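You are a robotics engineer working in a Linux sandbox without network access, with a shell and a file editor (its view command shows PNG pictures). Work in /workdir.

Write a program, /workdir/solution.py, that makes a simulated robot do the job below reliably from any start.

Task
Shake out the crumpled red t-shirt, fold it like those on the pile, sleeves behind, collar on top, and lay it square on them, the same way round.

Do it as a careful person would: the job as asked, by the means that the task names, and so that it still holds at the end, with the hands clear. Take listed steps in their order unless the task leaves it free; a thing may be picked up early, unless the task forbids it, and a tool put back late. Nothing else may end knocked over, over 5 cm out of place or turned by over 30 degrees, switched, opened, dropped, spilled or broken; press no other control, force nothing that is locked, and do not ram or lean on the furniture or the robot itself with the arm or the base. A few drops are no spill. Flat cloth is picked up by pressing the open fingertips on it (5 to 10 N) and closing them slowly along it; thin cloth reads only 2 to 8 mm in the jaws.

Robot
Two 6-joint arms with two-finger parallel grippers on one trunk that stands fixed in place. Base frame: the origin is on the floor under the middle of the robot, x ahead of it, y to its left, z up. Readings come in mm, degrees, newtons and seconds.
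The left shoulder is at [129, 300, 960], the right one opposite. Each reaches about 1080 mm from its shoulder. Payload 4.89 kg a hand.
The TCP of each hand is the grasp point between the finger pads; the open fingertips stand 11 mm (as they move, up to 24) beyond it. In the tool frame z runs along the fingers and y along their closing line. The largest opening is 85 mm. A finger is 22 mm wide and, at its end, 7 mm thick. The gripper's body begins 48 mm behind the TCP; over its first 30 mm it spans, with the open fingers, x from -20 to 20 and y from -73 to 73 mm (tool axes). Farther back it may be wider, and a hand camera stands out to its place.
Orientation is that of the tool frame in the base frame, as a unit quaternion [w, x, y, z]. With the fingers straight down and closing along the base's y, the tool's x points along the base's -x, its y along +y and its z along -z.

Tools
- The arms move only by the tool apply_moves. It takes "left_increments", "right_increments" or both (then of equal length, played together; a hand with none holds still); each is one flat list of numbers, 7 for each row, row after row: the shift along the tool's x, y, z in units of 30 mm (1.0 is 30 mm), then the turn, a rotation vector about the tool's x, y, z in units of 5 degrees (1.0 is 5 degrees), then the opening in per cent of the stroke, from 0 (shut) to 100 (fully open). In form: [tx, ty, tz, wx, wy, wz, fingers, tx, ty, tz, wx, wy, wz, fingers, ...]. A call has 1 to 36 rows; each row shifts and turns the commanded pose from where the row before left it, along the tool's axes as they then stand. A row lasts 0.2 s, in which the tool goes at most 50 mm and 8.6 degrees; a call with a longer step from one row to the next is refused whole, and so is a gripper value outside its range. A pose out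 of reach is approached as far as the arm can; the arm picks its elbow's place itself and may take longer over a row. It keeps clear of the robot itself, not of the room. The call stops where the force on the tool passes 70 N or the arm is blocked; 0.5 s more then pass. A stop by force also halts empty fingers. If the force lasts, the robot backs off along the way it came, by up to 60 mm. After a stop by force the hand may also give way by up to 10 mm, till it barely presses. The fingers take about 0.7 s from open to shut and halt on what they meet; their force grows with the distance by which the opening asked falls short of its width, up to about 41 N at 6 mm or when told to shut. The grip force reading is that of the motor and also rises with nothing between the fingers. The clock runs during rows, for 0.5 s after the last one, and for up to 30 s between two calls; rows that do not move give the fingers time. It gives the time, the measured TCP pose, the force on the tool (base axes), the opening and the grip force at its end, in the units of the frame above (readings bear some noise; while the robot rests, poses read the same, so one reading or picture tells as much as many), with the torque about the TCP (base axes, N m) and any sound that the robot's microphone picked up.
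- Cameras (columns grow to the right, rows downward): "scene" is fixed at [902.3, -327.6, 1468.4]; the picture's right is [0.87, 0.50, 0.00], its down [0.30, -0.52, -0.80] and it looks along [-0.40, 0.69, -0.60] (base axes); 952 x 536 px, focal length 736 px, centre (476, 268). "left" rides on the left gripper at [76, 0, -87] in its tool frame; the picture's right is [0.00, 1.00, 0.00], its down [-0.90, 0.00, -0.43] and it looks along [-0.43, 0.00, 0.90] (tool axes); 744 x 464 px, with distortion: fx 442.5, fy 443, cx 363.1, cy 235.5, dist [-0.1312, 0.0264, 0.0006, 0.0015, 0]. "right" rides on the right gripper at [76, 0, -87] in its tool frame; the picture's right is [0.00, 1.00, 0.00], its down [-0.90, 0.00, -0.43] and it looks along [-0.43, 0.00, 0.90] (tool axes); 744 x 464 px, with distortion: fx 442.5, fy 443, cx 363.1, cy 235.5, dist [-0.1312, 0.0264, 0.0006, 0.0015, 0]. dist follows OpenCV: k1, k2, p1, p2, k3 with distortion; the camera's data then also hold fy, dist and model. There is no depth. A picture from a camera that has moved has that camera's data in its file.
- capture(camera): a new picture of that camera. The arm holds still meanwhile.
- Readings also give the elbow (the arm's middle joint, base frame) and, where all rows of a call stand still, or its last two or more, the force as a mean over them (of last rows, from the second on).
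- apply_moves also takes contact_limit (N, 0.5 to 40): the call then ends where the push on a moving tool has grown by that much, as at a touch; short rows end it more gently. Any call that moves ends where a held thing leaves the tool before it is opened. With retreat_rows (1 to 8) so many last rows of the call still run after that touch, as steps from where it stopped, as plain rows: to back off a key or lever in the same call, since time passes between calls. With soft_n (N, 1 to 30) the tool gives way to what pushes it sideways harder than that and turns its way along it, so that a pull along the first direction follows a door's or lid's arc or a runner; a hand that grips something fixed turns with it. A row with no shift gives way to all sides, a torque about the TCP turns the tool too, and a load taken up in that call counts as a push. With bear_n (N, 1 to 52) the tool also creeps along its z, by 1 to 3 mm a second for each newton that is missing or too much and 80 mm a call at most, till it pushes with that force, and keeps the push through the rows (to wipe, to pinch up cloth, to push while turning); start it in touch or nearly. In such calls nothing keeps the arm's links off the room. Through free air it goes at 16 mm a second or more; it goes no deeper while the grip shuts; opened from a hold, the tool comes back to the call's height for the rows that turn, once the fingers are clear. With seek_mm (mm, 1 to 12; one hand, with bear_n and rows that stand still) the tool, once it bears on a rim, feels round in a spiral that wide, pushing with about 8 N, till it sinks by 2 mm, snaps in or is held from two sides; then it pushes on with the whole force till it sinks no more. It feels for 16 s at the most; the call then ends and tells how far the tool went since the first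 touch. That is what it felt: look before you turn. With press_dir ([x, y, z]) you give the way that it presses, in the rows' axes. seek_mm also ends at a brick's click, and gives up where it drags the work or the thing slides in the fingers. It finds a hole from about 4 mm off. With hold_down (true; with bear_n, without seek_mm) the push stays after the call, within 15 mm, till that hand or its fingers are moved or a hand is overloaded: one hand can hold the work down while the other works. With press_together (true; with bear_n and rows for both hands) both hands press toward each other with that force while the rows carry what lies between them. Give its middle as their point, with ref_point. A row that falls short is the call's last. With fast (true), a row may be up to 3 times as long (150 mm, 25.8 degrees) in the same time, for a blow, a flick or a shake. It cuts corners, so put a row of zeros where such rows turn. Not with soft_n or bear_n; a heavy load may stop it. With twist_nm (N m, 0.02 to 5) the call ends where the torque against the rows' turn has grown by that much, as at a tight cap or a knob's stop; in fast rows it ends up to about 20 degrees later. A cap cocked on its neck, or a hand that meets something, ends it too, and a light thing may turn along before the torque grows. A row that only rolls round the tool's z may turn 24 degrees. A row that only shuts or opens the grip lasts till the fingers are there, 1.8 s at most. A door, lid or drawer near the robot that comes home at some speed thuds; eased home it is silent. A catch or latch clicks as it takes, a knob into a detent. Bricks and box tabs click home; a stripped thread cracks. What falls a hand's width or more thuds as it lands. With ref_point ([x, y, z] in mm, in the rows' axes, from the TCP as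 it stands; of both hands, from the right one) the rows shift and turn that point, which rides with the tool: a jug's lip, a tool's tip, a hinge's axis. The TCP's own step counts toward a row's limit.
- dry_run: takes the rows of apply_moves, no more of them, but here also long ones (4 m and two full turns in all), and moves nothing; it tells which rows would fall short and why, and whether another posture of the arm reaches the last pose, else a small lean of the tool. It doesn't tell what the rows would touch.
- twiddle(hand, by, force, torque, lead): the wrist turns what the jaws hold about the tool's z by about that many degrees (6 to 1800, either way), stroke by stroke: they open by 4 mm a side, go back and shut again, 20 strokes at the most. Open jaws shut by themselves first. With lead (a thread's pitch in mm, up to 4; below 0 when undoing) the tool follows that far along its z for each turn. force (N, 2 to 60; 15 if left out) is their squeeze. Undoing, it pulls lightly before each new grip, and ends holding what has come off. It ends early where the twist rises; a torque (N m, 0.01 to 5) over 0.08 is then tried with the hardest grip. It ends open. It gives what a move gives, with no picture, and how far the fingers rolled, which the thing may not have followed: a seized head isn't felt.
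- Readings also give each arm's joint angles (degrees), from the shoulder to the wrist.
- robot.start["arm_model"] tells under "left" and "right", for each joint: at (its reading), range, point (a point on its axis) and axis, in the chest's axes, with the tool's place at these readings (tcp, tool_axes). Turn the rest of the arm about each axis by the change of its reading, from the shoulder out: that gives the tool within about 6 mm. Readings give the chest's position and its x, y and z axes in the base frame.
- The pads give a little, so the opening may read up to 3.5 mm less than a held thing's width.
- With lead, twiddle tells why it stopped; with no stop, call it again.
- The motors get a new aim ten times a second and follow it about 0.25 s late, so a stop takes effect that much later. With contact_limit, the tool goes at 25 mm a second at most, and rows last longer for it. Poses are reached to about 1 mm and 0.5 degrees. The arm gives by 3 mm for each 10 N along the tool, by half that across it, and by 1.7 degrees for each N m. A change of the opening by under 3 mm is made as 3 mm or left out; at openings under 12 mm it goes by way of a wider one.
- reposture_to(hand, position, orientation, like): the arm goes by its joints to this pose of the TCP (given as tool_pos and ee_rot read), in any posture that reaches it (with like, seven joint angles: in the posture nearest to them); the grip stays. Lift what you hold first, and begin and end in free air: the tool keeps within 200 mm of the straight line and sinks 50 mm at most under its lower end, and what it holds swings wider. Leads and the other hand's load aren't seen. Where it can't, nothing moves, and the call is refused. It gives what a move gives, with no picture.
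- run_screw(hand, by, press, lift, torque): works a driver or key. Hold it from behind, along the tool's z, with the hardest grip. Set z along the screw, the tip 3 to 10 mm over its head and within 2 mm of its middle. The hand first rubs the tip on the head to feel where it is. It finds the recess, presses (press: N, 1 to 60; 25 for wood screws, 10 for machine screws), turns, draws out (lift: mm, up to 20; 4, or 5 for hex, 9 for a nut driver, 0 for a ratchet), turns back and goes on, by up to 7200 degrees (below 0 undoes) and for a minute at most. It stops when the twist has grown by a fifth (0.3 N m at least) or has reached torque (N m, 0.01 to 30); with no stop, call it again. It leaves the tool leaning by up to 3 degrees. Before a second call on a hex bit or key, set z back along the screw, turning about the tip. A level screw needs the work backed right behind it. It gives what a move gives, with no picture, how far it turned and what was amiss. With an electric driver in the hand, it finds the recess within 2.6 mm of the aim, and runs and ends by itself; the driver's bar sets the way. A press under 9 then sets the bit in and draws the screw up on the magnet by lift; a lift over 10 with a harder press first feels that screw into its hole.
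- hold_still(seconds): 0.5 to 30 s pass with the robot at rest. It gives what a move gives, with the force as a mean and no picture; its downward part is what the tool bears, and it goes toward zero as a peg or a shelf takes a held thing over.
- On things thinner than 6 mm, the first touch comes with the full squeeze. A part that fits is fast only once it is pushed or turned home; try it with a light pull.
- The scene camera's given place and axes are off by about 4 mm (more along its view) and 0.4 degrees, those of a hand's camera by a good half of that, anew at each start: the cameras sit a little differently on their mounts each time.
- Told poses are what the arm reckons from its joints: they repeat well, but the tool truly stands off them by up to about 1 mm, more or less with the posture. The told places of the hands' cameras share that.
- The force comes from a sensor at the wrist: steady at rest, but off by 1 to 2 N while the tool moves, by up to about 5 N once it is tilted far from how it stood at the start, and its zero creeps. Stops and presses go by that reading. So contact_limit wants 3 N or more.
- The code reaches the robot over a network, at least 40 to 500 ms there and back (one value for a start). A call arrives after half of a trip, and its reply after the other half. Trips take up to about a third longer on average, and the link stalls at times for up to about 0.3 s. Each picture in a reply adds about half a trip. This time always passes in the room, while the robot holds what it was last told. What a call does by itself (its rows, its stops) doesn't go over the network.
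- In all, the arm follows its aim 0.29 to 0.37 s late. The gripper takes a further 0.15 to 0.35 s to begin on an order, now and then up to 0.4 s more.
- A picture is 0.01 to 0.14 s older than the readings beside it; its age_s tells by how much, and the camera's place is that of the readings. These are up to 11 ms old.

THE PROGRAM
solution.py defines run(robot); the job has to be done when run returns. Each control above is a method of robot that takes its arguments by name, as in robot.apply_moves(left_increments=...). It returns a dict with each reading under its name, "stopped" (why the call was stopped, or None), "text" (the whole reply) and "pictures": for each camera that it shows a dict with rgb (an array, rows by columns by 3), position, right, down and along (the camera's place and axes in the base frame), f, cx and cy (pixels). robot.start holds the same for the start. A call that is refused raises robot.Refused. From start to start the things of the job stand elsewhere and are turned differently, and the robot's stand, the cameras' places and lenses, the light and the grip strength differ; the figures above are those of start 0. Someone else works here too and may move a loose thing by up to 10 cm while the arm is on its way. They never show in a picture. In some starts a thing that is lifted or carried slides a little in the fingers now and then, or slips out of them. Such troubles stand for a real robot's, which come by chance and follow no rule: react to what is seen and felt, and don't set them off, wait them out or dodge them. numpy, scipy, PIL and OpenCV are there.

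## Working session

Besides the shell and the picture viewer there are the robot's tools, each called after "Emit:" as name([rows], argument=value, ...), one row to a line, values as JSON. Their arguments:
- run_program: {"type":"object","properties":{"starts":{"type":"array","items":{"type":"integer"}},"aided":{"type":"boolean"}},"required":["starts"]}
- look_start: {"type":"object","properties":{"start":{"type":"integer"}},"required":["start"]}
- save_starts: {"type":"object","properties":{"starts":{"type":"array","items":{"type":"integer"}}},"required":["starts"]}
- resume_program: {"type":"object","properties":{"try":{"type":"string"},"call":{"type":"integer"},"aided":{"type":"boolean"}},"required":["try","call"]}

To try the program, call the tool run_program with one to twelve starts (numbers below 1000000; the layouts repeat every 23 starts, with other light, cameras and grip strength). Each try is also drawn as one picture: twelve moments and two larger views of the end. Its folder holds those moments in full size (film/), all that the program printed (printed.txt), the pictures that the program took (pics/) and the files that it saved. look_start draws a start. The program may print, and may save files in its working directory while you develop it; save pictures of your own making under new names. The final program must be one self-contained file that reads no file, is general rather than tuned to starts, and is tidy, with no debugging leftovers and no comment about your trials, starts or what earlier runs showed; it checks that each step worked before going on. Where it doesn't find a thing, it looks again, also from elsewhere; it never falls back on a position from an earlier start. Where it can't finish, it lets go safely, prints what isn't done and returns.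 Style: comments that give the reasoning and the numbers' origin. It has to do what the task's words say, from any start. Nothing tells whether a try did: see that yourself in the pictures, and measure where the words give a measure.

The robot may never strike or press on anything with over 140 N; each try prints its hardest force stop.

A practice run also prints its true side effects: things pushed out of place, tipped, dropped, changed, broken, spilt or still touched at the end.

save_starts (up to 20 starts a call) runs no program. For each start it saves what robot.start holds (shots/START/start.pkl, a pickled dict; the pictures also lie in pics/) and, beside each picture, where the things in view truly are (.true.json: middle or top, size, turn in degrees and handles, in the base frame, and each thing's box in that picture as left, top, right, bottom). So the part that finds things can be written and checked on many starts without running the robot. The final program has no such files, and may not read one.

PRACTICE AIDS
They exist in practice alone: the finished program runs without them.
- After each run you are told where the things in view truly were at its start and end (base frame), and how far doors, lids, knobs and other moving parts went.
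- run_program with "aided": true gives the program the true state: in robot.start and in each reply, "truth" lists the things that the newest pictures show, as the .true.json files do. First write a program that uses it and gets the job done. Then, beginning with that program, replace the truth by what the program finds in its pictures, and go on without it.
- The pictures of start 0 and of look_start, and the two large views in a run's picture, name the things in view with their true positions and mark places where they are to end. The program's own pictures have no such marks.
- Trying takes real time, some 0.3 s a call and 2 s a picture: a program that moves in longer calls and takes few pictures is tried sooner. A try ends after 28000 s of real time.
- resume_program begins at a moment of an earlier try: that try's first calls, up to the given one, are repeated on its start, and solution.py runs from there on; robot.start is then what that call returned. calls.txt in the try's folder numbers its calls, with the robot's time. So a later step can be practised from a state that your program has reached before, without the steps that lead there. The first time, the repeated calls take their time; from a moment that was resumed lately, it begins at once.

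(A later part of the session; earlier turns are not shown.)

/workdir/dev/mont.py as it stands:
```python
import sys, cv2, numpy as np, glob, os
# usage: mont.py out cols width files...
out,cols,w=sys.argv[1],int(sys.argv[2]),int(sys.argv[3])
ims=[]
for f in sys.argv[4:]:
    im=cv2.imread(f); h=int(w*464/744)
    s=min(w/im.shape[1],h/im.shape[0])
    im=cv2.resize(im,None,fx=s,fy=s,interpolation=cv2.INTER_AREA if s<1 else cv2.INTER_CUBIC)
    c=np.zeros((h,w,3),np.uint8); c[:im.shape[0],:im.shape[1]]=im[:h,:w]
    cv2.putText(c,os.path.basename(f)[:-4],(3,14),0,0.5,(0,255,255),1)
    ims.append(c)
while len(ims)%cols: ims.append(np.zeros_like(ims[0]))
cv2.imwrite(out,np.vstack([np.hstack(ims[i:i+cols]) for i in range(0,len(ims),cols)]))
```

View /workdir/out/a.png

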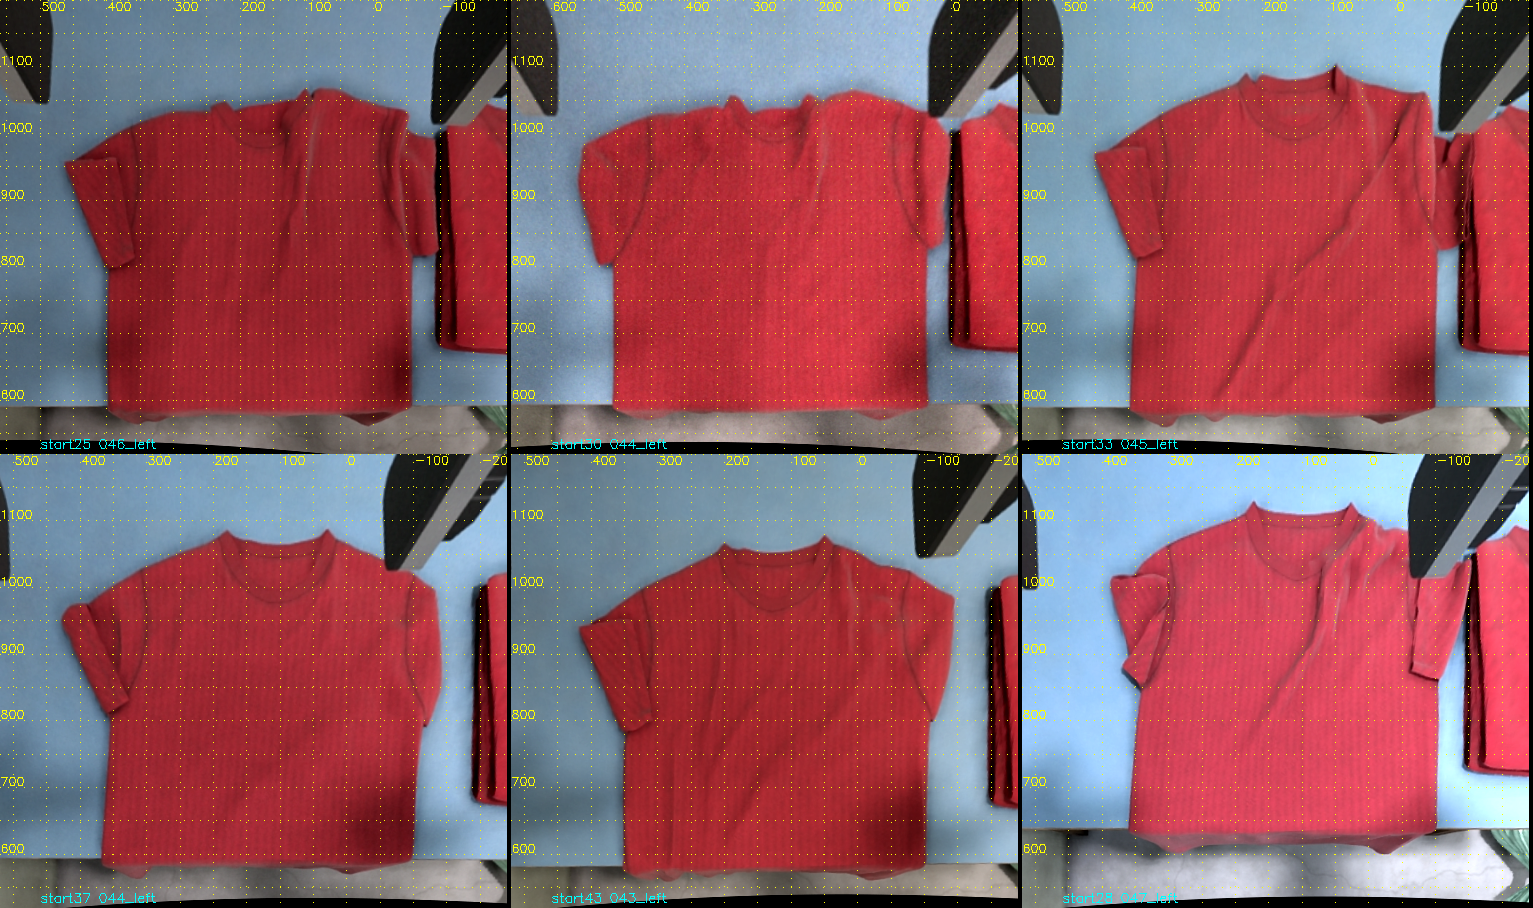

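```bash
cd /workdir && for r in runs/01[2-6]_*; do echo $r $(grep -o "^\[[0-9]* t=[0-9.]* r=[0-9]*" $r/log.txt | tail -1) $(stat -c %y $r/log.txt | cut -c12-19); done; ls runs/016_start37/film runs/016_start37; ls runs/016_start37/pics | grep png | tr '\n' ' '; head -c 1500 runs/016_start37/calls.txt
```

```text
runs/012_start0 [43 t=127.8 r=1181 19:20:26
runs/012_start1 [76 t=188.8 r=1532 19:26:14
runs/012_start3 [76 t=194.5 r=1539 19:26:20
runs/013_start8 [39 t=185.6 r=1927 20:00:11
runs/014_start0 [62 t=169.6 r=6771 22:16:02
runs/014_start1 [62 t=154.3 r=6126 22:05:13
runs/014_start20 [49 t=127.6 r=4863 21:44:14
runs/014_start3 [64 t=158.9 r=5822 22:00:08
runs/014_start7 [62 t=165.1 r=5862 22:00:53
runs/014_start8 [74 t=184.2 r=7256 22:24:00
runs/015_start0 [71 t=185.6 r=6960 00:54:13
runs/015_start1 [62 t=160.7 r=6335 00:43:46
runs/015_start3 [71 t=176.7 r=6505 00:46:32
runs/016_start25 [58 t=170.9 r=6085 03:14:24
runs/016_start28 [98 t=280.5 r=9347 04:08:35
runs/016_start30 [60 t=164.1 r=5956 03:12:09
runs/016_start33 [58 t=160.0 r=5975 03:12:24
runs/016_start37 [62 t=157.4 r=6299 03:17:51
runs/016_start43 [58 t=146.6 r=5827 03:10:02
runs/016_start37:
calls.txt
film
film.png
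log.txt
pics
printed.txt
solution.py

runs/016_start37/film:
00_0s.png
01_15s.png
02_31s.png
03_48s.png
04_62s.png
05_75s.png
06_80s.png
07_96s.png
08_110s.png
09_123s.png
10_139s.png
11_158s.png
000_left.png 000_right.png 000_scene.png 002_left.png 003_right.png 005_left.png 023_right.png 026_right.png 044_left.png 045_right.png 062_left.png 063_right.png 083_left.png 084_right.png 1 2.3 s apply_moves
2 2.4 s capture
3 2.5 s capture
4 4.8 s apply_moves
5 5.0 s capture
6 6.3 s apply_moves
7 8.4 s apply_moves
8 15.3 s apply_moves
9 20.7 s apply_moves
10 22.3 s apply_moves
11 24.4 s apply_moves
12 31.1 s apply_moves
13 34.4 s apply_moves
14 35.9 s apply_moves
15 41.3 s apply_moves
16 44.1 s apply_moves
17 45.9 s apply_moves
18 46.0 s capture
19 47.8 s apply_moves
20 47.9 s capture
21 49.2 s apply_moves
22 51.5 s apply_moves
23 55.1 s apply_moves
24 59.6 s apply_moves
25 62.4 s apply_moves
26 63.3 s apply_moves
27 65.6 s apply_moves
28 67.5 s apply_moves
29 71.3 s apply_moves
30 74.9 s apply_moves
31 77.4 s apply_moves
32 80.3 s apply_moves
33 80.4 s capture
34 80.5 s capture
35 83.7 s apply_moves
36 85.9 s apply_moves
37 87.9 s apply_moves
38 95.6 s apply_moves
39 97.2 s apply_moves
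40 99.2 s apply_moves
41 101.5 s apply_moves
42 104.6 s apply_moves
43 110.5 s apply_moves
44 113.0 s apply_moves
45 116.4 s apply_moves
46 116.5 s capture
47 116.6 s capture
48 121.0 s apply_moves
49 123.1 s apply_moves
50 125.2 s apply_moves
51 128.5 s apply_moves
52 131.0 s apply_moves
53 132.6 s apply_moves
54 134.6 s apply_moves
55 137.8 s apply_moves
56 139.3 s apply_moves
57 144.1 s apply_moves
58 146.4 s apply_moves
59 149.9 s apply_moves
60 153.2 s apply_moves
61 154.9 s apply_moves
62 157.4 s apply_moves
63 157.4 s capture
64 157.5 s capture
```

```bash
cd /workdir && for r in runs/007_* runs/008_* runs/011_*; do echo $r $(grep -o "r=[0-9]*" $r/log.txt 2>/dev/null| tail -1) $(tail -1 $r/calls.txt) $(stat -c %y $r/calls.txt | cut -c12-19) $(stat -c %y $r/solution.py | cut -c12-19); done; python3 dev/mont.py out/a.png 3 630 runs/016_start37/film/07_96s.png runs/016_start37/film/08_110s.png runs/016_start37/film/09_123s.png $(ls runs/016_start33/film/0[789]*.png)
```

```text
runs/007_start1 5 4.9 s apply_moves 00:00:00 16:04:05
runs/007_start12 5 6.6 s apply_moves 00:00:00 16:04:03
runs/007_start20 5 5.7 s apply_moves 00:00:00 16:04:06
runs/007_start3 5 5.5 s apply_moves 00:00:00 16:04:03
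runs/007_start5 5 5.6 s apply_moves 00:00:00 16:04:55
runs/007_start7 5 5.5 s apply_moves 00:00:00 16:04:19
runs/007_start8 5 4.6 s apply_moves 00:00:00 16:04:02
runs/007_start9 5 7.0 s apply_moves 00:00:00 16:04:55
runs/008_start0 26 51.7 s capture 00:00:00 16:17:53
runs/008_start1 32 42.7 s capture 00:00:00 16:17:54
runs/008_start20 20 26.9 s capture 00:00:00 16:17:53
runs/008_start3 28 42.1 s capture 00:00:00 16:17:53
runs/008_start7 31 48.5 s capture 00:00:00 16:17:55
runs/008_start8 14 24.0 s apply_moves 00:00:00 16:17:49
runs/011_start0 r=1577 40 118.8 s capture 00:00:00 18:18:10
runs/011_start1 r=919 21 56.1 s capture 00:00:00 18:18:11
runs/011_start20 r=1481 40 102.5 s capture 00:00:00 18:18:10
runs/011_start3 r=1545 40 110.0 s capture 00:00:00 18:18:09
runs/011_start7 r=2024 63 179.5 s capture 00:00:00 18:18:11
runs/011_start8 r=1477 42 111.2 s capture 00:00:00 18:18:08
```

View /workdir/out/a.png

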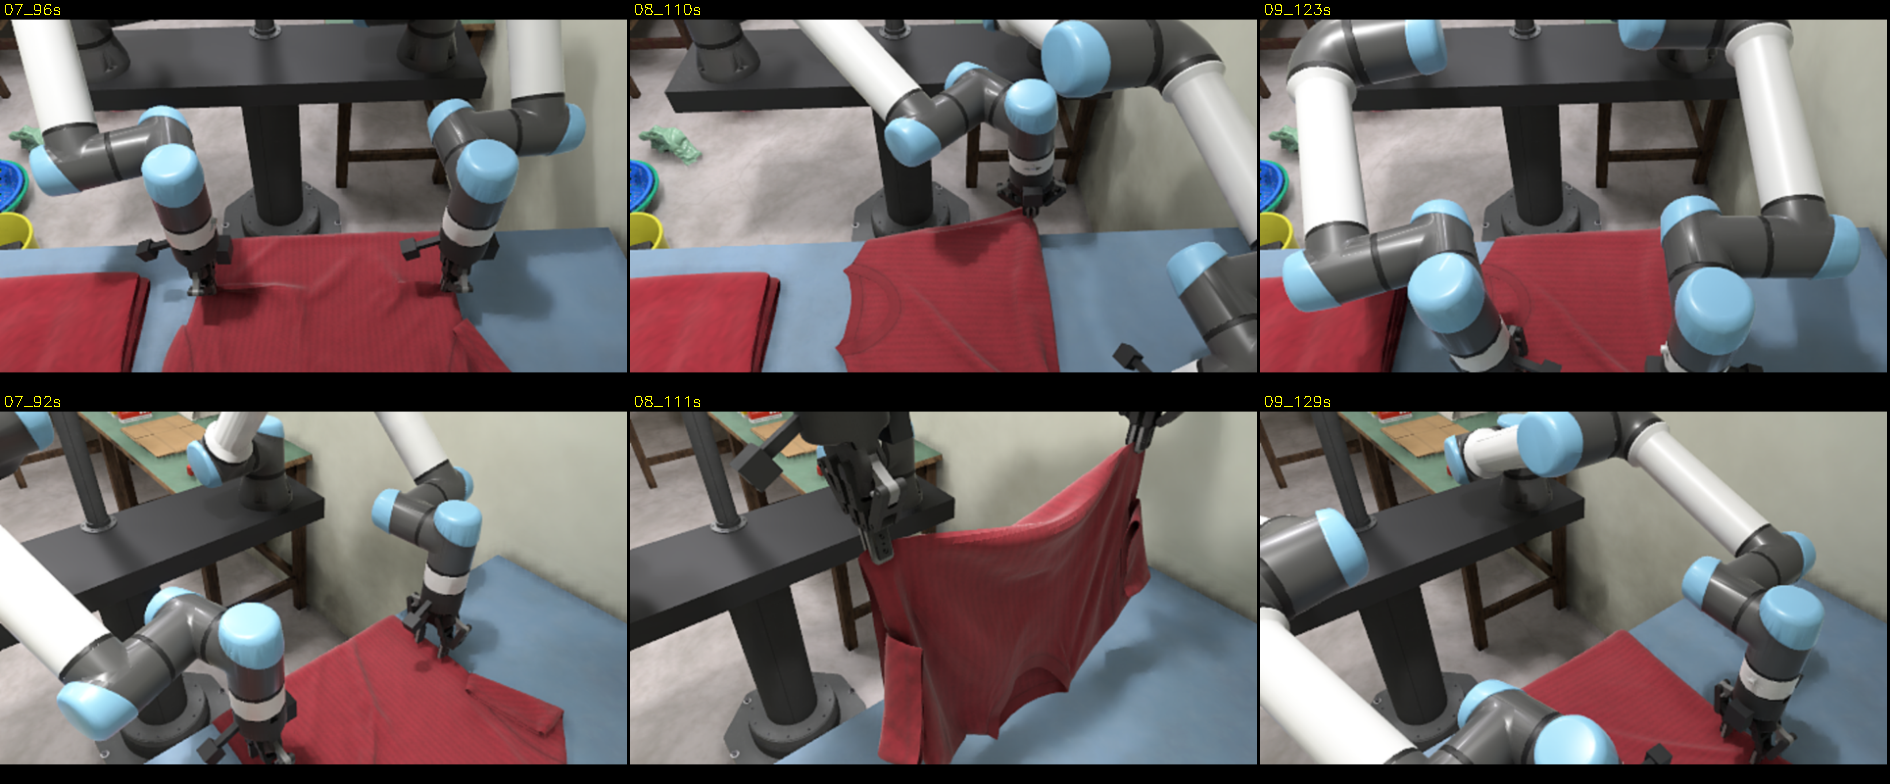

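```bash
cd /workdir && R=runs/016_start; Q=runs/015_start; python3 dev/o.py out/a.png 0.95 4 ${R}25/pics/082_right.png:610:1080:-433:-33:797 ${R}30/pics/082_right.png:610:1080:-333:67:797 ${R}33/pics/080_right.png:610:1080:-433:-33:797 ${R}37/pics/084_right.png:610:1080:-533:-133:797 ${R}43/pics/078_right.png:610:1080:-533:-133:797 ${Q}0/pics/096_right.png:610:1080:-433:-33:797 ${Q}1/pics/081_right.png:610:1080:-433:-33:797 ${Q}3/pics/093_right.png:610:1080:-433:-33:797; python3 dev/o.py out/b.png 1.0 3 ${Q}0/pics/076_left.png:500:1100:-150:400:748 ${Q}1/pics/061_left.png:500:1100:-150:400:748 ${Q}3/pics/068_left.png:500:1100:-150:400:748; for s in 25 43; do grep "measure_packet (\|fold_onto_pile/pinch\|fold_in_half/pinch" runs/016_start$s/log.txt | grep "n=4\|measure" | cut -c1-150; done; for s in 0 1 3; do grep "pinch" runs/015_start$s/log.txt | tail -12 | cut -c1-150 | grep -v stopped; done
```

```text
[38 t=108.9 r=3531 n=4] fold_in_half/pinch L [700,375,766] 6.7 [-1,0,6] R [727,-38,767] 3.6 [-1,-0,5] 
     measure_packet ([759,-46] [780,295] [-1,-100])
[51 t=148.3 r=5072 n=4] fold_onto_pile/pinch L [926,259,768] 5.5 [-0,1,5] R [904,23,770] 6.5 [-1,1,6] 
[38 t=92.2 r=3457 n=4] fold_in_half/pinch L [685,329,767] 3.9 [-1,-1,5] R [708,-81,766] 6.4 [-1,-0,4] 
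     measure_packet ([747,-58] [772,294] [-2,-100])
[51 t=126.2 r=4822 n=4] fold_onto_pile/pinch L [917,256,768] 4.8 [-0,-0,5] R [893,13,770] 7.1 [-0,0,5] 
[41 t=109.2 r=4364 n=4] fold_in_half/pinch L [695,382,767] 5.5 [-1,0,5] R [678,-6,768] 3.1 [-0,-0,5] 
[42 t=112.1 r=4436 n=4] fold_in_half/pinch L [695,382,767] 5.5 [-2,0,5] R [678,-6,775] 48.0 [-0,-0,-0] 
[43 t=114.0 r=4533 n=1] fold_in_half/pinch L [695,382,767] 5.5 [-1,0,5] R [678,-6,780] 55.9 [0,-0,-0] 
   pinch right [677,-6,739] z [-0,0,-100] x [-7,-100,-0]
[45 t=120.4 r=4804 n=4] fold_in_half/pinch L [694,382,768] 3.1 [-1,0,3] R [678,-6,767] 3.6 [-0,2,6] 
[58 t=151.1 r=5837 n=11] fold_onto_pile/pinch L [916,275,780] 54.5 [0,-0,1] R [913,43,779] 54.5 [0,-1,0] 
   pinch right [916,50,745] z [10,32,-94] x [26,90,34]
   pinch left [917,275,742] z [0,0,-100] x [3,100,0]
[61 t=162.5 r=6174 n=4] fold_onto_pile/pinch L [917,275,769] 4.8 [1,-0,6] R [913,42,771] 7.2 [0,-0,6] 
[34 t=85.9 r=3203 n=10] fold_in_half/pinch L [678,390,779] 48.4 [0,-0,-0] R [656,-20,780] 48.0 [0,-0,0] 
   pinch left [678,390,740] z [0,0,-100] x [-6,-100,-0]
   pinch right [656,-19,740] z [-0,-0,-100] x [-7,-100,0]
[37 t=98.9 r=3729 n=4] fold_in_half/pinch L [678,390,766] 5.2 [-1,0,4] R [656,-20,766] 4.8 [-1,-0,5] 
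[49 t=129.2 r=5244 n=11] fold_onto_pile/pinch L [934,282,780] 62.4 [0,0,0] R [925,33,777] 62.4 [0,-0,0] 
   pinch right [929,44,745] z [14,48,-87] x [25,83,50]
   pinch left [934,282,739] z [-0,-0,-100] x [3,100,-0]
[52 t=139.8 r=5781 n=4] fold_onto_pile/pinch L [934,282,769] 7.2 [-0,-1,6] R [926,33,770] 6.8 [0,0,5] 
[41 t=108.8 r=4201 n=4] fold_in_half/pinch L [698,381,767] 3.6 [0,-0,4] R [688,-20,767] 5.2 [-1,-1,7] 
[54 t=137.4 r=5072 n=11] fold_onto_pile/pinch L [925,252,781] 48.0 [0,0,0] R [912,-1,780] 48.4 [1,0,0] 
   pinch right [912,7,746] z [2,34,-94] x [5,94,34]
   pinch left [925,252,743] z [0,-0,-100] x [6,100,-0]
[57 t=145.3 r=5463 n=4] fold_onto_pile/pinch L [924,252,768] 4.0 [-1,0,7] R [912,-1,770] 6.8 [-0,0,7] 
[58 t=148.2 r=5626 n=4] fold_onto_pile/pinch L [924,252,774] 48.4 [0,0,-0] R [912,-1,770] 6.8 [-1,0,7] 
[59 t=149.8 r=5677 n=1] fold_onto_pile/pinch L [923,253,779] 56.4 [0,-0,-0] R [912,-1,770] 6.8 [-1,0,7] 
   pinch left [924,253,741] z [-0,0,-100] x [6,100,0]
[61 t=154.8 r=5817 n=4] fold_onto_pile/pinch L [924,253,769] 7.6 [1,-1,10] R [912,-1,771] 6.4 [0,0,2] 
```

View /workdir/out/a.png

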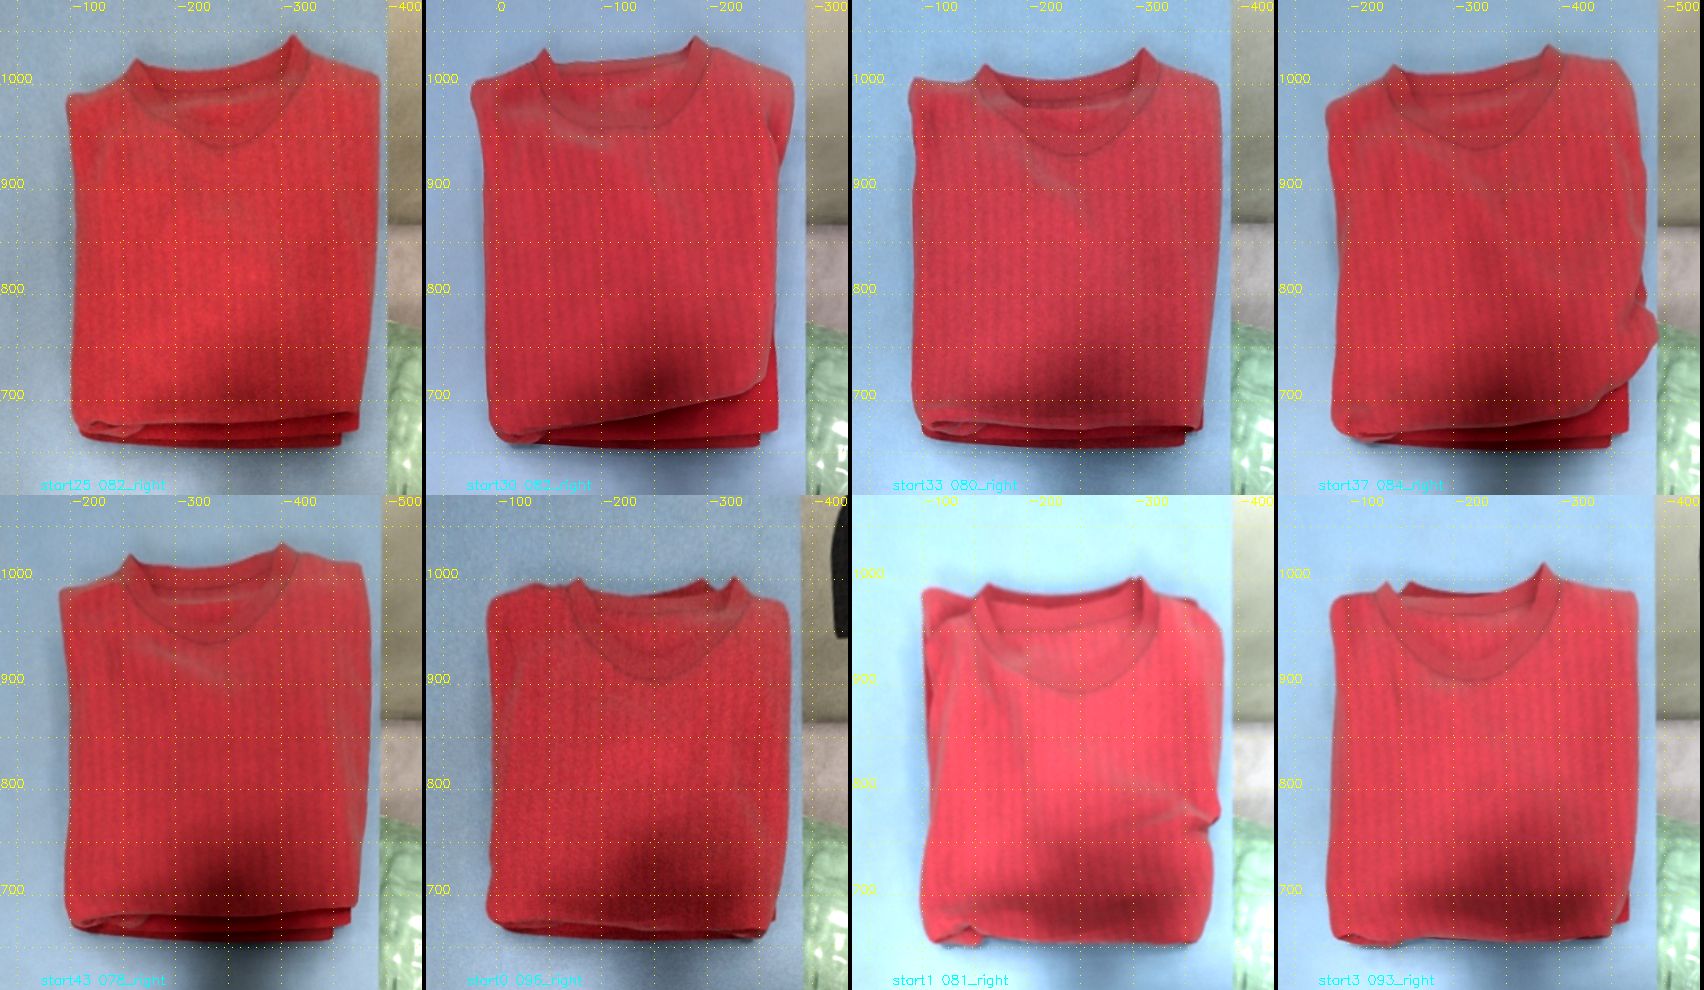

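View /workdir/out/b.png

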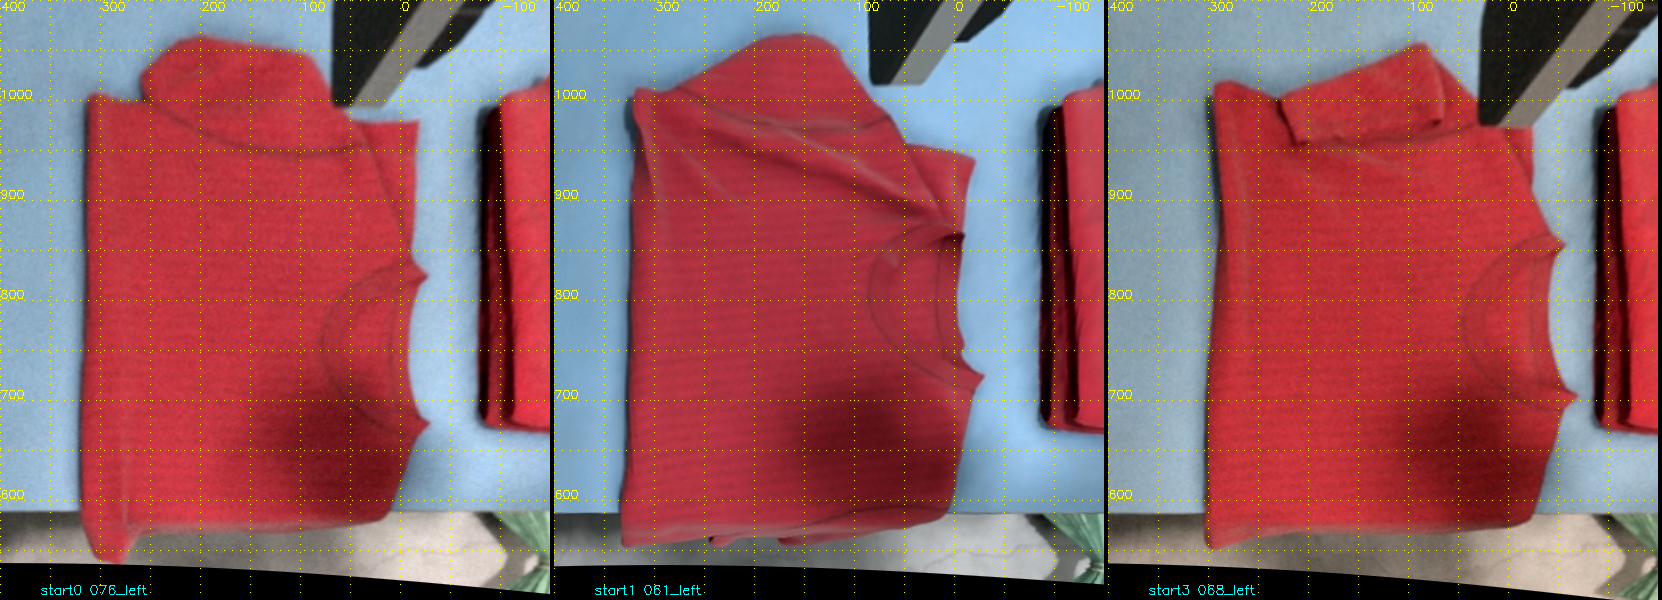

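```bash
cd /workdir && for r in 015_start0 015_start1 015_start3 014_start0 014_start1 014_start3 014_start7 014_start8; do echo == $r; grep "fold_in_half" runs/$r/log.txt | grep -v "stopped\|look" | tail -7 | cut -c1-150; done; grep -n "span" runs/015_start0/solution.py | head -40
```

```text
== 015_start0
[45 t=120.4 r=4804 n=4] fold_in_half/pinch L [694,382,768] 3.1 [-1,0,3] R [678,-6,767] 3.6 [-0,2,6] 
[46 t=123.6 r=4958 n=10] fold_in_half/pair L [758,357,1214] 2.9 [0,0,-1] R [751,-18,1210] 3.6 [1,1,-1] 
[48 t=130.0 r=5215 n=1] fold_in_half/pair L [760,389,1212] 2.9 [0,-0,-0] R [752,-52,1211] 3.6 [0,2,-1] 
[49 t=132.6 r=5332 n=8] fold_in_half/shake L [760,389,1211] 3.1 [0,-1,-0] R [752,-52,1210] 3.6 [1,2,-1] 
[51 t=136.4 r=5536 n=11] fold_in_half/pair L [969,-58,1195] 2.9 [-3,2,0] R [544,-74,1210] 3.6 [2,-1,-1] 
[53 t=142.1 r=5756 n=20] fold_in_half/pair L [984,310,774] 2.9 [-1,1,1] R [550,286,780] 3.6 [1,-1,0] 
[54 t=144.1 r=5792 n=5] fold_in_half/let_go L [978,355,844] 30.0 [-0,2,1] R [556,277,860] 30.5 [-1,-0,0] 
== 015_start1
[34 t=85.9 r=3203 n=10] fold_in_half/pinch L [678,390,779] 48.4 [0,-0,-0] R [656,-20,780] 48.0 [0,-0,0] 
[37 t=98.9 r=3729 n=4] fold_in_half/pinch L [678,390,766] 5.2 [-1,0,4] R [656,-20,766] 4.8 [-1,-0,5] 
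[38 t=102.7 r=4052 n=10] fold_in_half/pair L [761,366,1212] 4.8 [-0,0,-1] R [757,-38,1211] 4.4 [2,0,-0] 
[40 t=109.5 r=4405 n=1] fold_in_half/pair L [761,401,1212] 4.8 [-0,-1,-1] R [756,-72,1213] 4.0 [0,1,-1] 
[42 t=113.5 r=4622 n=12] fold_in_half/pair L [983,-60,1196] 4.4 [-1,0,-2] R [530,-78,1212] 3.6 [2,-1,-0] 
[44 t=118.9 r=5013 n=20] fold_in_half/pair L [992,326,777] 3.2 [-0,-1,-1] R [533,306,781] 3.6 [1,-0,1] 
[45 t=121.5 r=5146 n=5] fold_in_half/let_go L [978,360,852] 30.4 [-0,0,-1] R [540,300,861] 29.6 [-0,-1,0] 
== 015_start3
[41 t=108.8 r=4201 n=4] fold_in_half/pinch L [698,381,767] 3.6 [0,-0,4] R [688,-20,767] 5.2 [-1,-1,7] 
[42 t=111.9 r=4285 n=10] fold_in_half/pair L [759,365,1212] 3.6 [-0,-0,-1] R [751,-27,1210] 2.8 [-1,-1,-1] 
[44 t=117.1 r=4384 n=1] fold_in_half/pair L [760,393,1212] 3.6 [0,-1,-1] R [752,-55,1211] 2.8 [-0,0,-1] 
[45 t=119.7 r=4438 n=8] fold_in_half/shake L [759,392,1212] 3.6 [0,-1,-1] R [752,-55,1211] 2.8 [-1,-0,-1] 
[47 t=123.1 r=4626 n=11] fold_in_half/pair L [972,-58,1198] 3.6 [-4,1,-2] R [541,-74,1211] 2.8 [2,-1,-0] 
[49 t=128.2 r=4874 n=20] fold_in_half/pair L [984,294,778] 3.6 [-3,0,-1] R [544,277,782] 2.8 [2,-0,0] 
[50 t=130.1 r=4947 n=5] fold_in_half/let_go L [970,329,853] 30.4 [-2,0,-1] R [551,269,864] 29.6 [0,-0,1] 
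== 014_start0
[36 t=105.9 r=4022 n=16] fold_in_half/pair L [902,110,1423] 3.6 [-1,3,-0] R [602,78,1432] 4.3 [1,-1,0] 
[37 t=110.2 r=4437 n=20] fold_in_half/tighten L [930,110,1422] 3.6 [-2,3,-0] R [569,78,1433] 4.3 [2,-1,0]  left hand out of reach, approached as far a
[38 t=111.5 r=4535 n=1] fold_in_half/pair L [926,110,1420] 3.6 [-2,2,0] R [575,77,1434] 4.3 [1,-2,-0] 
[39 t=114.1 r=4652 n=8] fold_in_half/shake L [926,110,1420] 3.6 [-1,3,-0] R [575,77,1434] 4.3 [1,-1,0] 
[41 t=120.3 r=4877 n=21] fold_in_half/pair L [938,289,1066] 3.1 [-1,0,-0] R [579,274,1065] 4.3 [0,-1,0] 
[43 t=124.3 r=5005 n=12] fold_in_half/pair L [935,11,787] 3.1 [-1,2,0] R [575,-4,782] 4.1 [1,-1,1] 
[44 t=126.3 r=5054 n=5] fold_in_half/let_go L [914,9,864] 30.0 [-0,1,-0] R [572,-43,858] 30.0 [0,-1,0] 
== 014_start1
[36 t=99.6 r=3903 n=16] fold_in_half/pair L [898,104,1423] 4.0 [1,0,-2] R [603,74,1434] 2.8 [0,-0,-0] 
[37 t=103.4 r=4061 n=20] fold_in_half/tighten L [927,105,1422] 4.0 [-2,-0,-1] R [572,75,1434] 2.8 [2,-0,-0]  left hand out of reach, approached as far
[38 t=104.5 r=4106 n=1] fold_in_half/pair L [924,107,1419] 4.0 [0,0,-1] R [577,74,1434] 2.8 [1,-0,-0] 
[39 t=107.7 r=4277 n=8] fold_in_half/shake L [924,107,1420] 4.0 [-0,0,-2] R [577,74,1434] 2.8 [1,-0,-0] 
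[41 t=113.5 r=4577 n=21] fold_in_half/pair L [933,285,1066] 4.0 [0,-0,-1] R [580,274,1067] 2.8 [1,-1,0] 
[43 t=117.1 r=4769 n=12] fold_in_half/pair L [928,6,787] 4.0 [-0,1,-0] R [578,-7,783] 2.8 [1,-0,1] 
[44 t=118.9 r=4826 n=5] fold_in_half/let_go L [909,5,864] 29.6 [0,-0,-0] R [574,-45,858] 30.0 [0,-0,0] 
== 014_start3
[34 t=96.3 r=3261 n=16] fold_in_half/pair L [872,93,1438] 2.4 [-1,1,-2] R [630,62,1441] 3.6 [1,1,-0] 
[35 t=100.7 r=3428 n=20] fold_in_half/tighten L [901,93,1437] 2.4 [-3,1,-2] R [598,62,1442] 3.6 [3,1,-0]  left hand out of reach, approached as far as
[36 t=101.8 r=3472 n=1] fold_in_half/pair L [895,95,1434] 2.4 [-2,1,-2] R [601,61,1442] 3.6 [2,1,0] 
[37 t=105.1 r=3614 n=8] fold_in_half/shake L [895,95,1434] 2.4 [-3,1,-2] R [601,62,1442] 3.6 [2,1,0] 
[39 t=110.0 r=3837 n=19] fold_in_half/pair L [911,289,1076] 2.4 [-1,0,-0] R [603,274,1078] 3.6 [0,-0,0] 
[41 t=113.7 r=4018 n=12] fold_in_half/pair L [908,-4,786] 2.4 [-0,0,-0] R [600,-16,782] 3.2 [1,1,1] 
[42 t=115.6 r=4098 n=5] fold_in_half/let_go L [888,-11,865] 30.4 [1,0,-0] R [594,-54,858] 30.4 [1,1,1] 
== 014_start7
[35 t=96.4 r=3217 n=4] fold_in_half/pinch L [702,310,767] 4.4 [0,0,4] R [745,45,767] 4.4 [0,0,4] 
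[36 t=101.2 r=3510 n=14] fold_in_half/pair L [876,202,1434] 3.9 [-1,1,-1] R [623,169,1438] 3.9 [-2,1,-1] 
[38 t=105.8 r=3711 n=1] fold_in_half/pair L [895,201,1435] 3.9 [-2,1,-2] R [602,169,1438] 3.9 [-1,1,-1] 
[39 t=109.3 r=3859 n=8] fold_in_half/shake L [895,202,1435] 3.9 [-2,0,-1] R [602,170,1438] 3.9 [-1,1,-1] 
[41 t=115.1 r=4133 n=21] fold_in_half/pair L [907,392,1073] 3.9 [-1,0,-1] R [610,369,1070] 3.9 [-0,0,-0] 
[43 t=119.1 r=4354 n=12] fold_in_half/pair L [908,99,787] 3.7 [-1,0,1] R [611,92,783] 3.9 [-0,1,0] 
[44 t=121.9 r=4466 n=5] fold_in_half/let_go L [897,84,868] 29.7 [-0,-0,0] R [610,54,858] 29.9 [-1,1,0] 
== 014_start8
[43 t=114.1 r=4489 n=4] fold_in_half/pinch L [731,207,767] 3.5 [2,-1,6] R [742,-71,767] 3.2 [0,-0,3] 
[44 t=118.3 r=4722 n=14] fold_in_half/pair L [885,82,1429] 3.2 [1,-0,0] R [619,50,1442] 3.2 [-1,0,1] 
[46 t=122.8 r=4859 n=1] fold_in_half/pair L [902,84,1427] 3.2 [0,-1,0] R [599,50,1442] 3.2 [0,0,1] 
[47 t=125.2 r=4912 n=8] fold_in_half/shake L [901,84,1428] 3.2 [0,0,0] R [599,50,1442] 3.2 [-0,0,1] 
[49 t=130.7 r=5050 n=21] fold_in_half/pair L [913,272,1074] 3.2 [-0,-1,0] R [606,254,1073] 3.2 [0,-1,1] 
[51 t=134.2 r=5155 n=12] fold_in_half/pair L [908,-18,788] 3.2 [-1,0,0] R [602,-31,783] 3.2 [-1,0,2] 
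[52 t=136.0 r=5193 n=5] fold_in_half/let_go L [888,-23,865] 30.0 [0,0,0] R [596,-69,859] 30.5 [-1,-1,2] 
75:    span = np.hypot(far, high)
76:    bend = np.arccos(np.clip((span ** 2 - UPPER_ARM ** 2 - FOREARM ** 2) / (2 * UPPER_ARM * FOREARM), -1, 1))
88:    return joints, UPPER_ARM + FOREARM - span, np.stack(balls, 1)
357:def corners_of(border, span=36.0):
359:    shift = int(span / 2)
530:    def carry(self, path, middle, span, wishes=ACROSS, rise=0.0, **options):
532:        return self.arms.move(**{h: [Way((p[0], middle + SIDE[h] * span / 2, p[1] + SIDE[h] * rise / 2), wishes + (p[3] if len(p) > 3 else 0), p[2]) for p in path] for h in HANDS}, **options)
534:    def span(self):
539:        more = unit(arms.tip("left") - arms.tip("right")) * (longest - self.span()) / 2
541:        note("taut", self.span())
542:        return self.span() - slack
576:        span = self.span() - 15
578:            mid = self.pile[1] + 630 - span / 2
579:            self.carry([(700, 1380, 80)], mid, span)
581:            self.carry([(610, 1260, 70), (620, 1170, 45), (1020, 810, 45)], mid, span)
593:            span = self.span()
598:    def pair(self, poses, span, along, x_axis, **options):
604:                ways[h].append(Way(np.array(p[0]) + SIDE[h] * span / 2 * line, wish(x=1.5 * x_axis[h] * line) + (p[3] if len(p) > 3 else DOWN), p[1]))
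611:        span = self.tighten(470)
612:        self.carry([(760, 1470, 40)], mid, span)
616:        while not arms.reaches("right", Way((far + 8, mid - span / 2, z))): far -= 5
618:        self.carry([(far, z, 50)], mid, span)
623:        self.carry([(v["hemx"] + 130, 900, 60), (v["hemx"], 775, 45)], mid, span)
650:        span = self.span()
655:        self.pair([(at(middle, 870), 50), (at((760, mid), high), 70)], span - 10, 90, x_axis)
656:        span = self.tighten(span + 70, 3, 8)
657:        self.pair([(at((760, mid), high), 40)], span, 90, x_axis)
662:        self.pair([(at((x, y + 60), high), 60, 30), (at((x, y), high), 50, 0)], span, 0, x_axis)
667:        self.pair([(at((x, y), top), 30), (at((x, end - 150), TABLE + 165), 45), (at((x, end - 45), TABLE + 55), 45, 0, lean), (at((x, end), TABLE + 18), 25, 0, lean)], span, 0, x_axis)
698:        span = self.span() * 1.02
708:        self.pair([(at(c, 880), 40, a0)], span, 180, x_axis)
710:        self.pair([(at(c, top + fall + 50), 60, a0), (spot(t0 - 40, fall + 70), 60, 180)], span, 180, x_axis)
713:        self.pair([(spot(t0 - 40, fall + 50), 40), (spot(t0 - 40, fall + 45), 40), (spot(t0 - 40, fall + 40), 40), (spot(272, turn + 10), 45)], span, 180, x_axis)
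716:        self.pair([(spot(ridge + 38, 62), 45, 180, lean), (spot(ridge - 7, 26), 25, 180, lean)], span, 180, x_axis)
```

```bash
cd /workdir && for s in 25 28 30 33 37 43; do echo == $s; grep "shake_out" runs/016_start$s/log.txt | head -4| cut -c1-170; grep "fold_in_half/\(carry\|shake\)" runs/016_start$s/log.txt | cut -c1-150; done
```

```text
== 25
[24 t=66.3 r=2221 n=14] shake_out L [744,337,1488] 3.6 [-1,1,-1] R [740,-18,1482] 4.1 [2,2,-1] 
[25 t=70.2 r=2419 n=20] shake_out L [745,371,1488] 3.6 [-0,-1,-1] R [739,-53,1483] 4.1 [2,4,-0] stopped in row 15 (right hand): the force on the tool changed by as much a
[26 t=71.4 r=2469 n=1] shake_out/carry L [744,367,1489] 3.6 [-10,-30,-40] R [739,-45,1481] 4.1 [2,2,0] 
[27 t=74.0 r=2590 n=8] shake_out/shake L [746,367,1486] 3.6 [1,-1,-2] R [741,-45,1479] 4.1 [3,3,-0] 
[39 t=111.4 r=3603 n=4] fold_in_half/carry L [713,378,894] 3.1 [70,30,-20] R [713,-37,894] 3.6 [0,50,-40] 
[40 t=113.9 r=3667 n=6] fold_in_half/carry L [759,372,1216] 3.1 [-40,30,-90] R [756,-54,1216] 3.6 [-20,10,-90] 
[41 t=116.7 r=3749 n=8] fold_in_half/shake L [760,373,1214] 3.1 [0,1,-1] R [756,-53,1215] 3.6 [80,50,-10] 
[42 t=120.2 r=3878 n=11] fold_in_half/carry L [961,-68,1199] 3.1 [-2,2,-0] R [552,-82,1216] 3.1 [60,-20,-50] 
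[43 t=126.4 r=4257 n=20] fold_in_half/carry L [976,302,773] 3.1 [-80,20,-30] R [555,282,782] 3.1 [-30,-70,60] 
== 28
[24 t=69.5 r=2667 n=14] shake_out L [744,315,1487] 3.6 [2,2,1] R [742,-52,1485] 4.4 [-5,1,-1] 
[25 t=72.7 r=2800 n=20] shake_out L [744,339,1488] 4.0 [2,-2,1] R [741,-77,1484] 4.4 [-5,4,0] stopped in row 12 (right hand): the force on the tool changed by as much as 
[26 t=73.8 r=2843 n=1] shake_out/carry L [744,331,1488] 3.6 [2,-1,1] R [742,-73,1486] 4.4 [-5,2,-1] 
[27 t=76.4 r=2959 n=8] shake_out/shake L [745,331,1487] 4.0 [2,-1,1] R [742,-72,1486] 4.4 [-5,2,-1] 
[39 t=110.5 r=3871 n=4] fold_in_half/carry L [749,331,893] 3.2 [10,40,0] R [749,-82,894] 3.6 [-30,0,-40] 
[40 t=112.8 r=3972 n=6] fold_in_half/carry L [759,343,1215] 3.2 [-50,60,-20] R [756,-83,1216] 3.6 [-2,1,-1] 
[41 t=116.1 r=4196 n=8] fold_in_half/shake L [760,343,1215] 3.2 [-30,-30,30] R [756,-83,1214] 3.6 [-2,1,-0] 
[42 t=119.4 r=4406 n=11] fold_in_half/carry L [961,-69,1200] 3.2 [1,2,0] R [552,-85,1215] 3.6 [30,0,-20] 
== 30
[24 t=68.9 r=2450 n=14] shake_out L [743,447,1488] 3.6 [2,-1,1] R [736,84,1478] 3.2 [0,1,1] 
[25 t=72.9 r=2644 n=20] shake_out L [744,485,1487] 4.1 [2,-4,1] R [734,46,1478] 3.2 [-0,4,1] stopped in row 17 (right hand): the force on the tool changed by as much as w
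[26 t=73.9 r=2685 n=1] shake_out/carry L [744,479,1489] 3.6 [1,-4,1] R [738,53,1478] 3.2 [-1,3,2] 
[27 t=76.3 r=2791 n=8] shake_out/shake L [744,479,1489] 3.6 [1,-3,1] R [736,53,1478] 3.2 [0,3,2] 
[41 t=111.2 r=3688 n=4] fold_in_half/carry L [715,484,892] 3.6 [0,0,-1] R [714,63,894] 4.4 [40,10,-50] 
[42 t=113.5 r=3752 n=6] fold_in_half/carry L [760,482,1214] 3.6 [1,1,-1] R [752,52,1214] 4.4 [-1,0,-1] 
[43 t=115.9 r=3845 n=8] fold_in_half/shake L [760,482,1215] 3.6 [1,0,-2] R [752,52,1215] 4.4 [-30,80,-30] 
[44 t=119.0 r=3972 n=11] fold_in_half/carry L [966,43,1204] 3.6 [-3,-1,-0] R [551,26,1216] 4.1 [70,-10,-40] 
[45 t=124.0 r=4297 n=20] fold_in_half/carry L [974,411,772] 3.2 [-3,-2,1] R [556,385,781] 4.1 [-20,0,-50] 
== 33
[24 t=66.5 r=2449 n=14] shake_out L [744,347,1488] 3.6 [2,0,-0] R [738,-12,1481] 3.3 [3,-0,5] 
[25 t=69.9 r=2597 n=20] shake_out L [745,378,1489] 4.0 [1,-3,-0] R [738,-44,1481] 3.6 [3,2,4] stopped in row 14 (left hand): the force on the tool changed by as much as w
[26 t=70.8 r=2636 n=1] shake_out/carry L [744,373,1488] 3.6 [2,-1,0] R [739,-36,1482] 3.3 [3,1,4] 
[27 t=73.1 r=2736 n=8] shake_out/shake L [747,374,1485] 3.6 [3,-2,-1] R [741,-36,1481] 3.3 [4,1,4] 
[39 t=107.0 r=3666 n=4] fold_in_half/carry L [720,370,894] 3.6 [-10,50,-20] R [721,-37,894] 3.6 [30,0,40] 
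[40 t=109.0 r=3738 n=6] fold_in_half/carry L [759,381,1215] 3.6 [40,-20,-40] R [756,-48,1216] 3.6 [80,-10,40] 
[41 t=111.3 r=3836 n=8] fold_in_half/shake L [760,381,1214] 3.6 [20,40,10] R [757,-47,1215] 3.6 [20,-40,-20] 
[42 t=114.4 r=3944 n=11] fold_in_half/carry L [961,-61,1204] 3.6 [2,0,-0] R [551,-74,1216] 3.3 [30,-50,30] 
[43 t=119.3 r=4286 n=20] fold_in_half/carry L [975,311,774] 3.6 [70,-60,80] R [554,290,782] 3.3 [-40,-70,20] 
== 37
[24 t=59.6 r=2332 n=14] shake_out L [749,311,1489] 3.1 [-1,1,-1] R [740,-53,1484] 3.5 [-0,-0,-3] 
[25 t=62.4 r=2442 n=20] shake_out L [749,334,1488] 3.5 [-1,-3,-1] R [740,-76,1485] 3.5 [-0,3,-3] stopped in row 11 (left hand): the force on the tool changed by as much a
[26 t=63.3 r=2478 n=1] shake_out/carry L [745,326,1488] 3.5 [-0,-1,-1] R [742,-71,1485] 3.5 [0,2,-3] 
[27 t=65.6 r=2591 n=8] shake_out/shake L [746,326,1486] 3.5 [0,-1,-2] R [744,-72,1483] 3.5 [1,2,-3] 
[39 t=97.2 r=3542 n=4] fold_in_half/carry L [709,338,894] 3.5 [0,0,-1] R [708,-82,894] 3.8 [-30,0,-60] 
[40 t=99.2 r=3606 n=6] fold_in_half/carry L [760,343,1216] 3.5 [-0,-0,-1] R [756,-84,1215] 3.8 [0,-0,-2] 
[41 t=101.5 r=3669 n=8] fold_in_half/shake L [760,344,1215] 3.5 [1,-0,-1] R [757,-84,1215] 3.8 [0,0,-2] 
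[42 t=104.6 r=3785 n=11] fold_in_half/carry L [962,-70,1200] 3.1 [-2,0,-2] R [552,-85,1215] 3.8 [1,-0,-1] 
[43 t=110.5 r=4093 n=20] fold_in_half/carry L [977,297,777] 3.1 [-0,-2,-0] R [555,279,781] 3.8 [-20,10,0] 
== 43
[24 t=57.8 r=2234 n=14] shake_out L [743,310,1488] 3.9 [-1,-0,-2] R [746,-53,1485] 3.9 [-2,-0,2] 
[25 t=60.1 r=2348 n=20] shake_out L [744,326,1488] 3.9 [-1,-4,-2] R [745,-69,1484] 3.9 [-1,2,1] stopped in row 9 (left hand): the force on the tool changed by as much as 
[26 t=61.0 r=2385 n=1] shake_out/carry L [744,319,1489] 3.9 [-0,-2,-2] R [742,-65,1486] 3.9 [-1,1,2] 
[27 t=63.4 r=2502 n=8] shake_out/shake L [744,319,1488] 3.9 [-1,-2,-1] R [741,-65,1486] 3.9 [-2,0,1] 
[39 t=93.7 r=3504 n=4] fold_in_half/carry L [695,328,894] 3.9 [-0,-1,-2] R [695,-81,894] 3.9 [-80,0,-50] 
[40 t=95.7 r=3569 n=6] fold_in_half/carry L [759,343,1216] 3.9 [-1,-1,-2] R [755,-84,1216] 3.9 [10,20,-10] 
[41 t=98.0 r=3639 n=8] fold_in_half/shake L [760,343,1214] 3.9 [0,-1,-2] R [756,-83,1215] 3.9 [-1,1,0] 
[42 t=101.2 r=3753 n=11] fold_in_half/carry L [961,-69,1200] 3.2 [-2,3,-3] R [552,-84,1216] 3.7 [-50,-40,-90] 
[43 t=106.2 r=3969 n=20] fold_in_half/carry L [976,298,776] 3.2 [-1,1,-1] R [555,279,781] 3.7 [-40,-90,-10] 
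```

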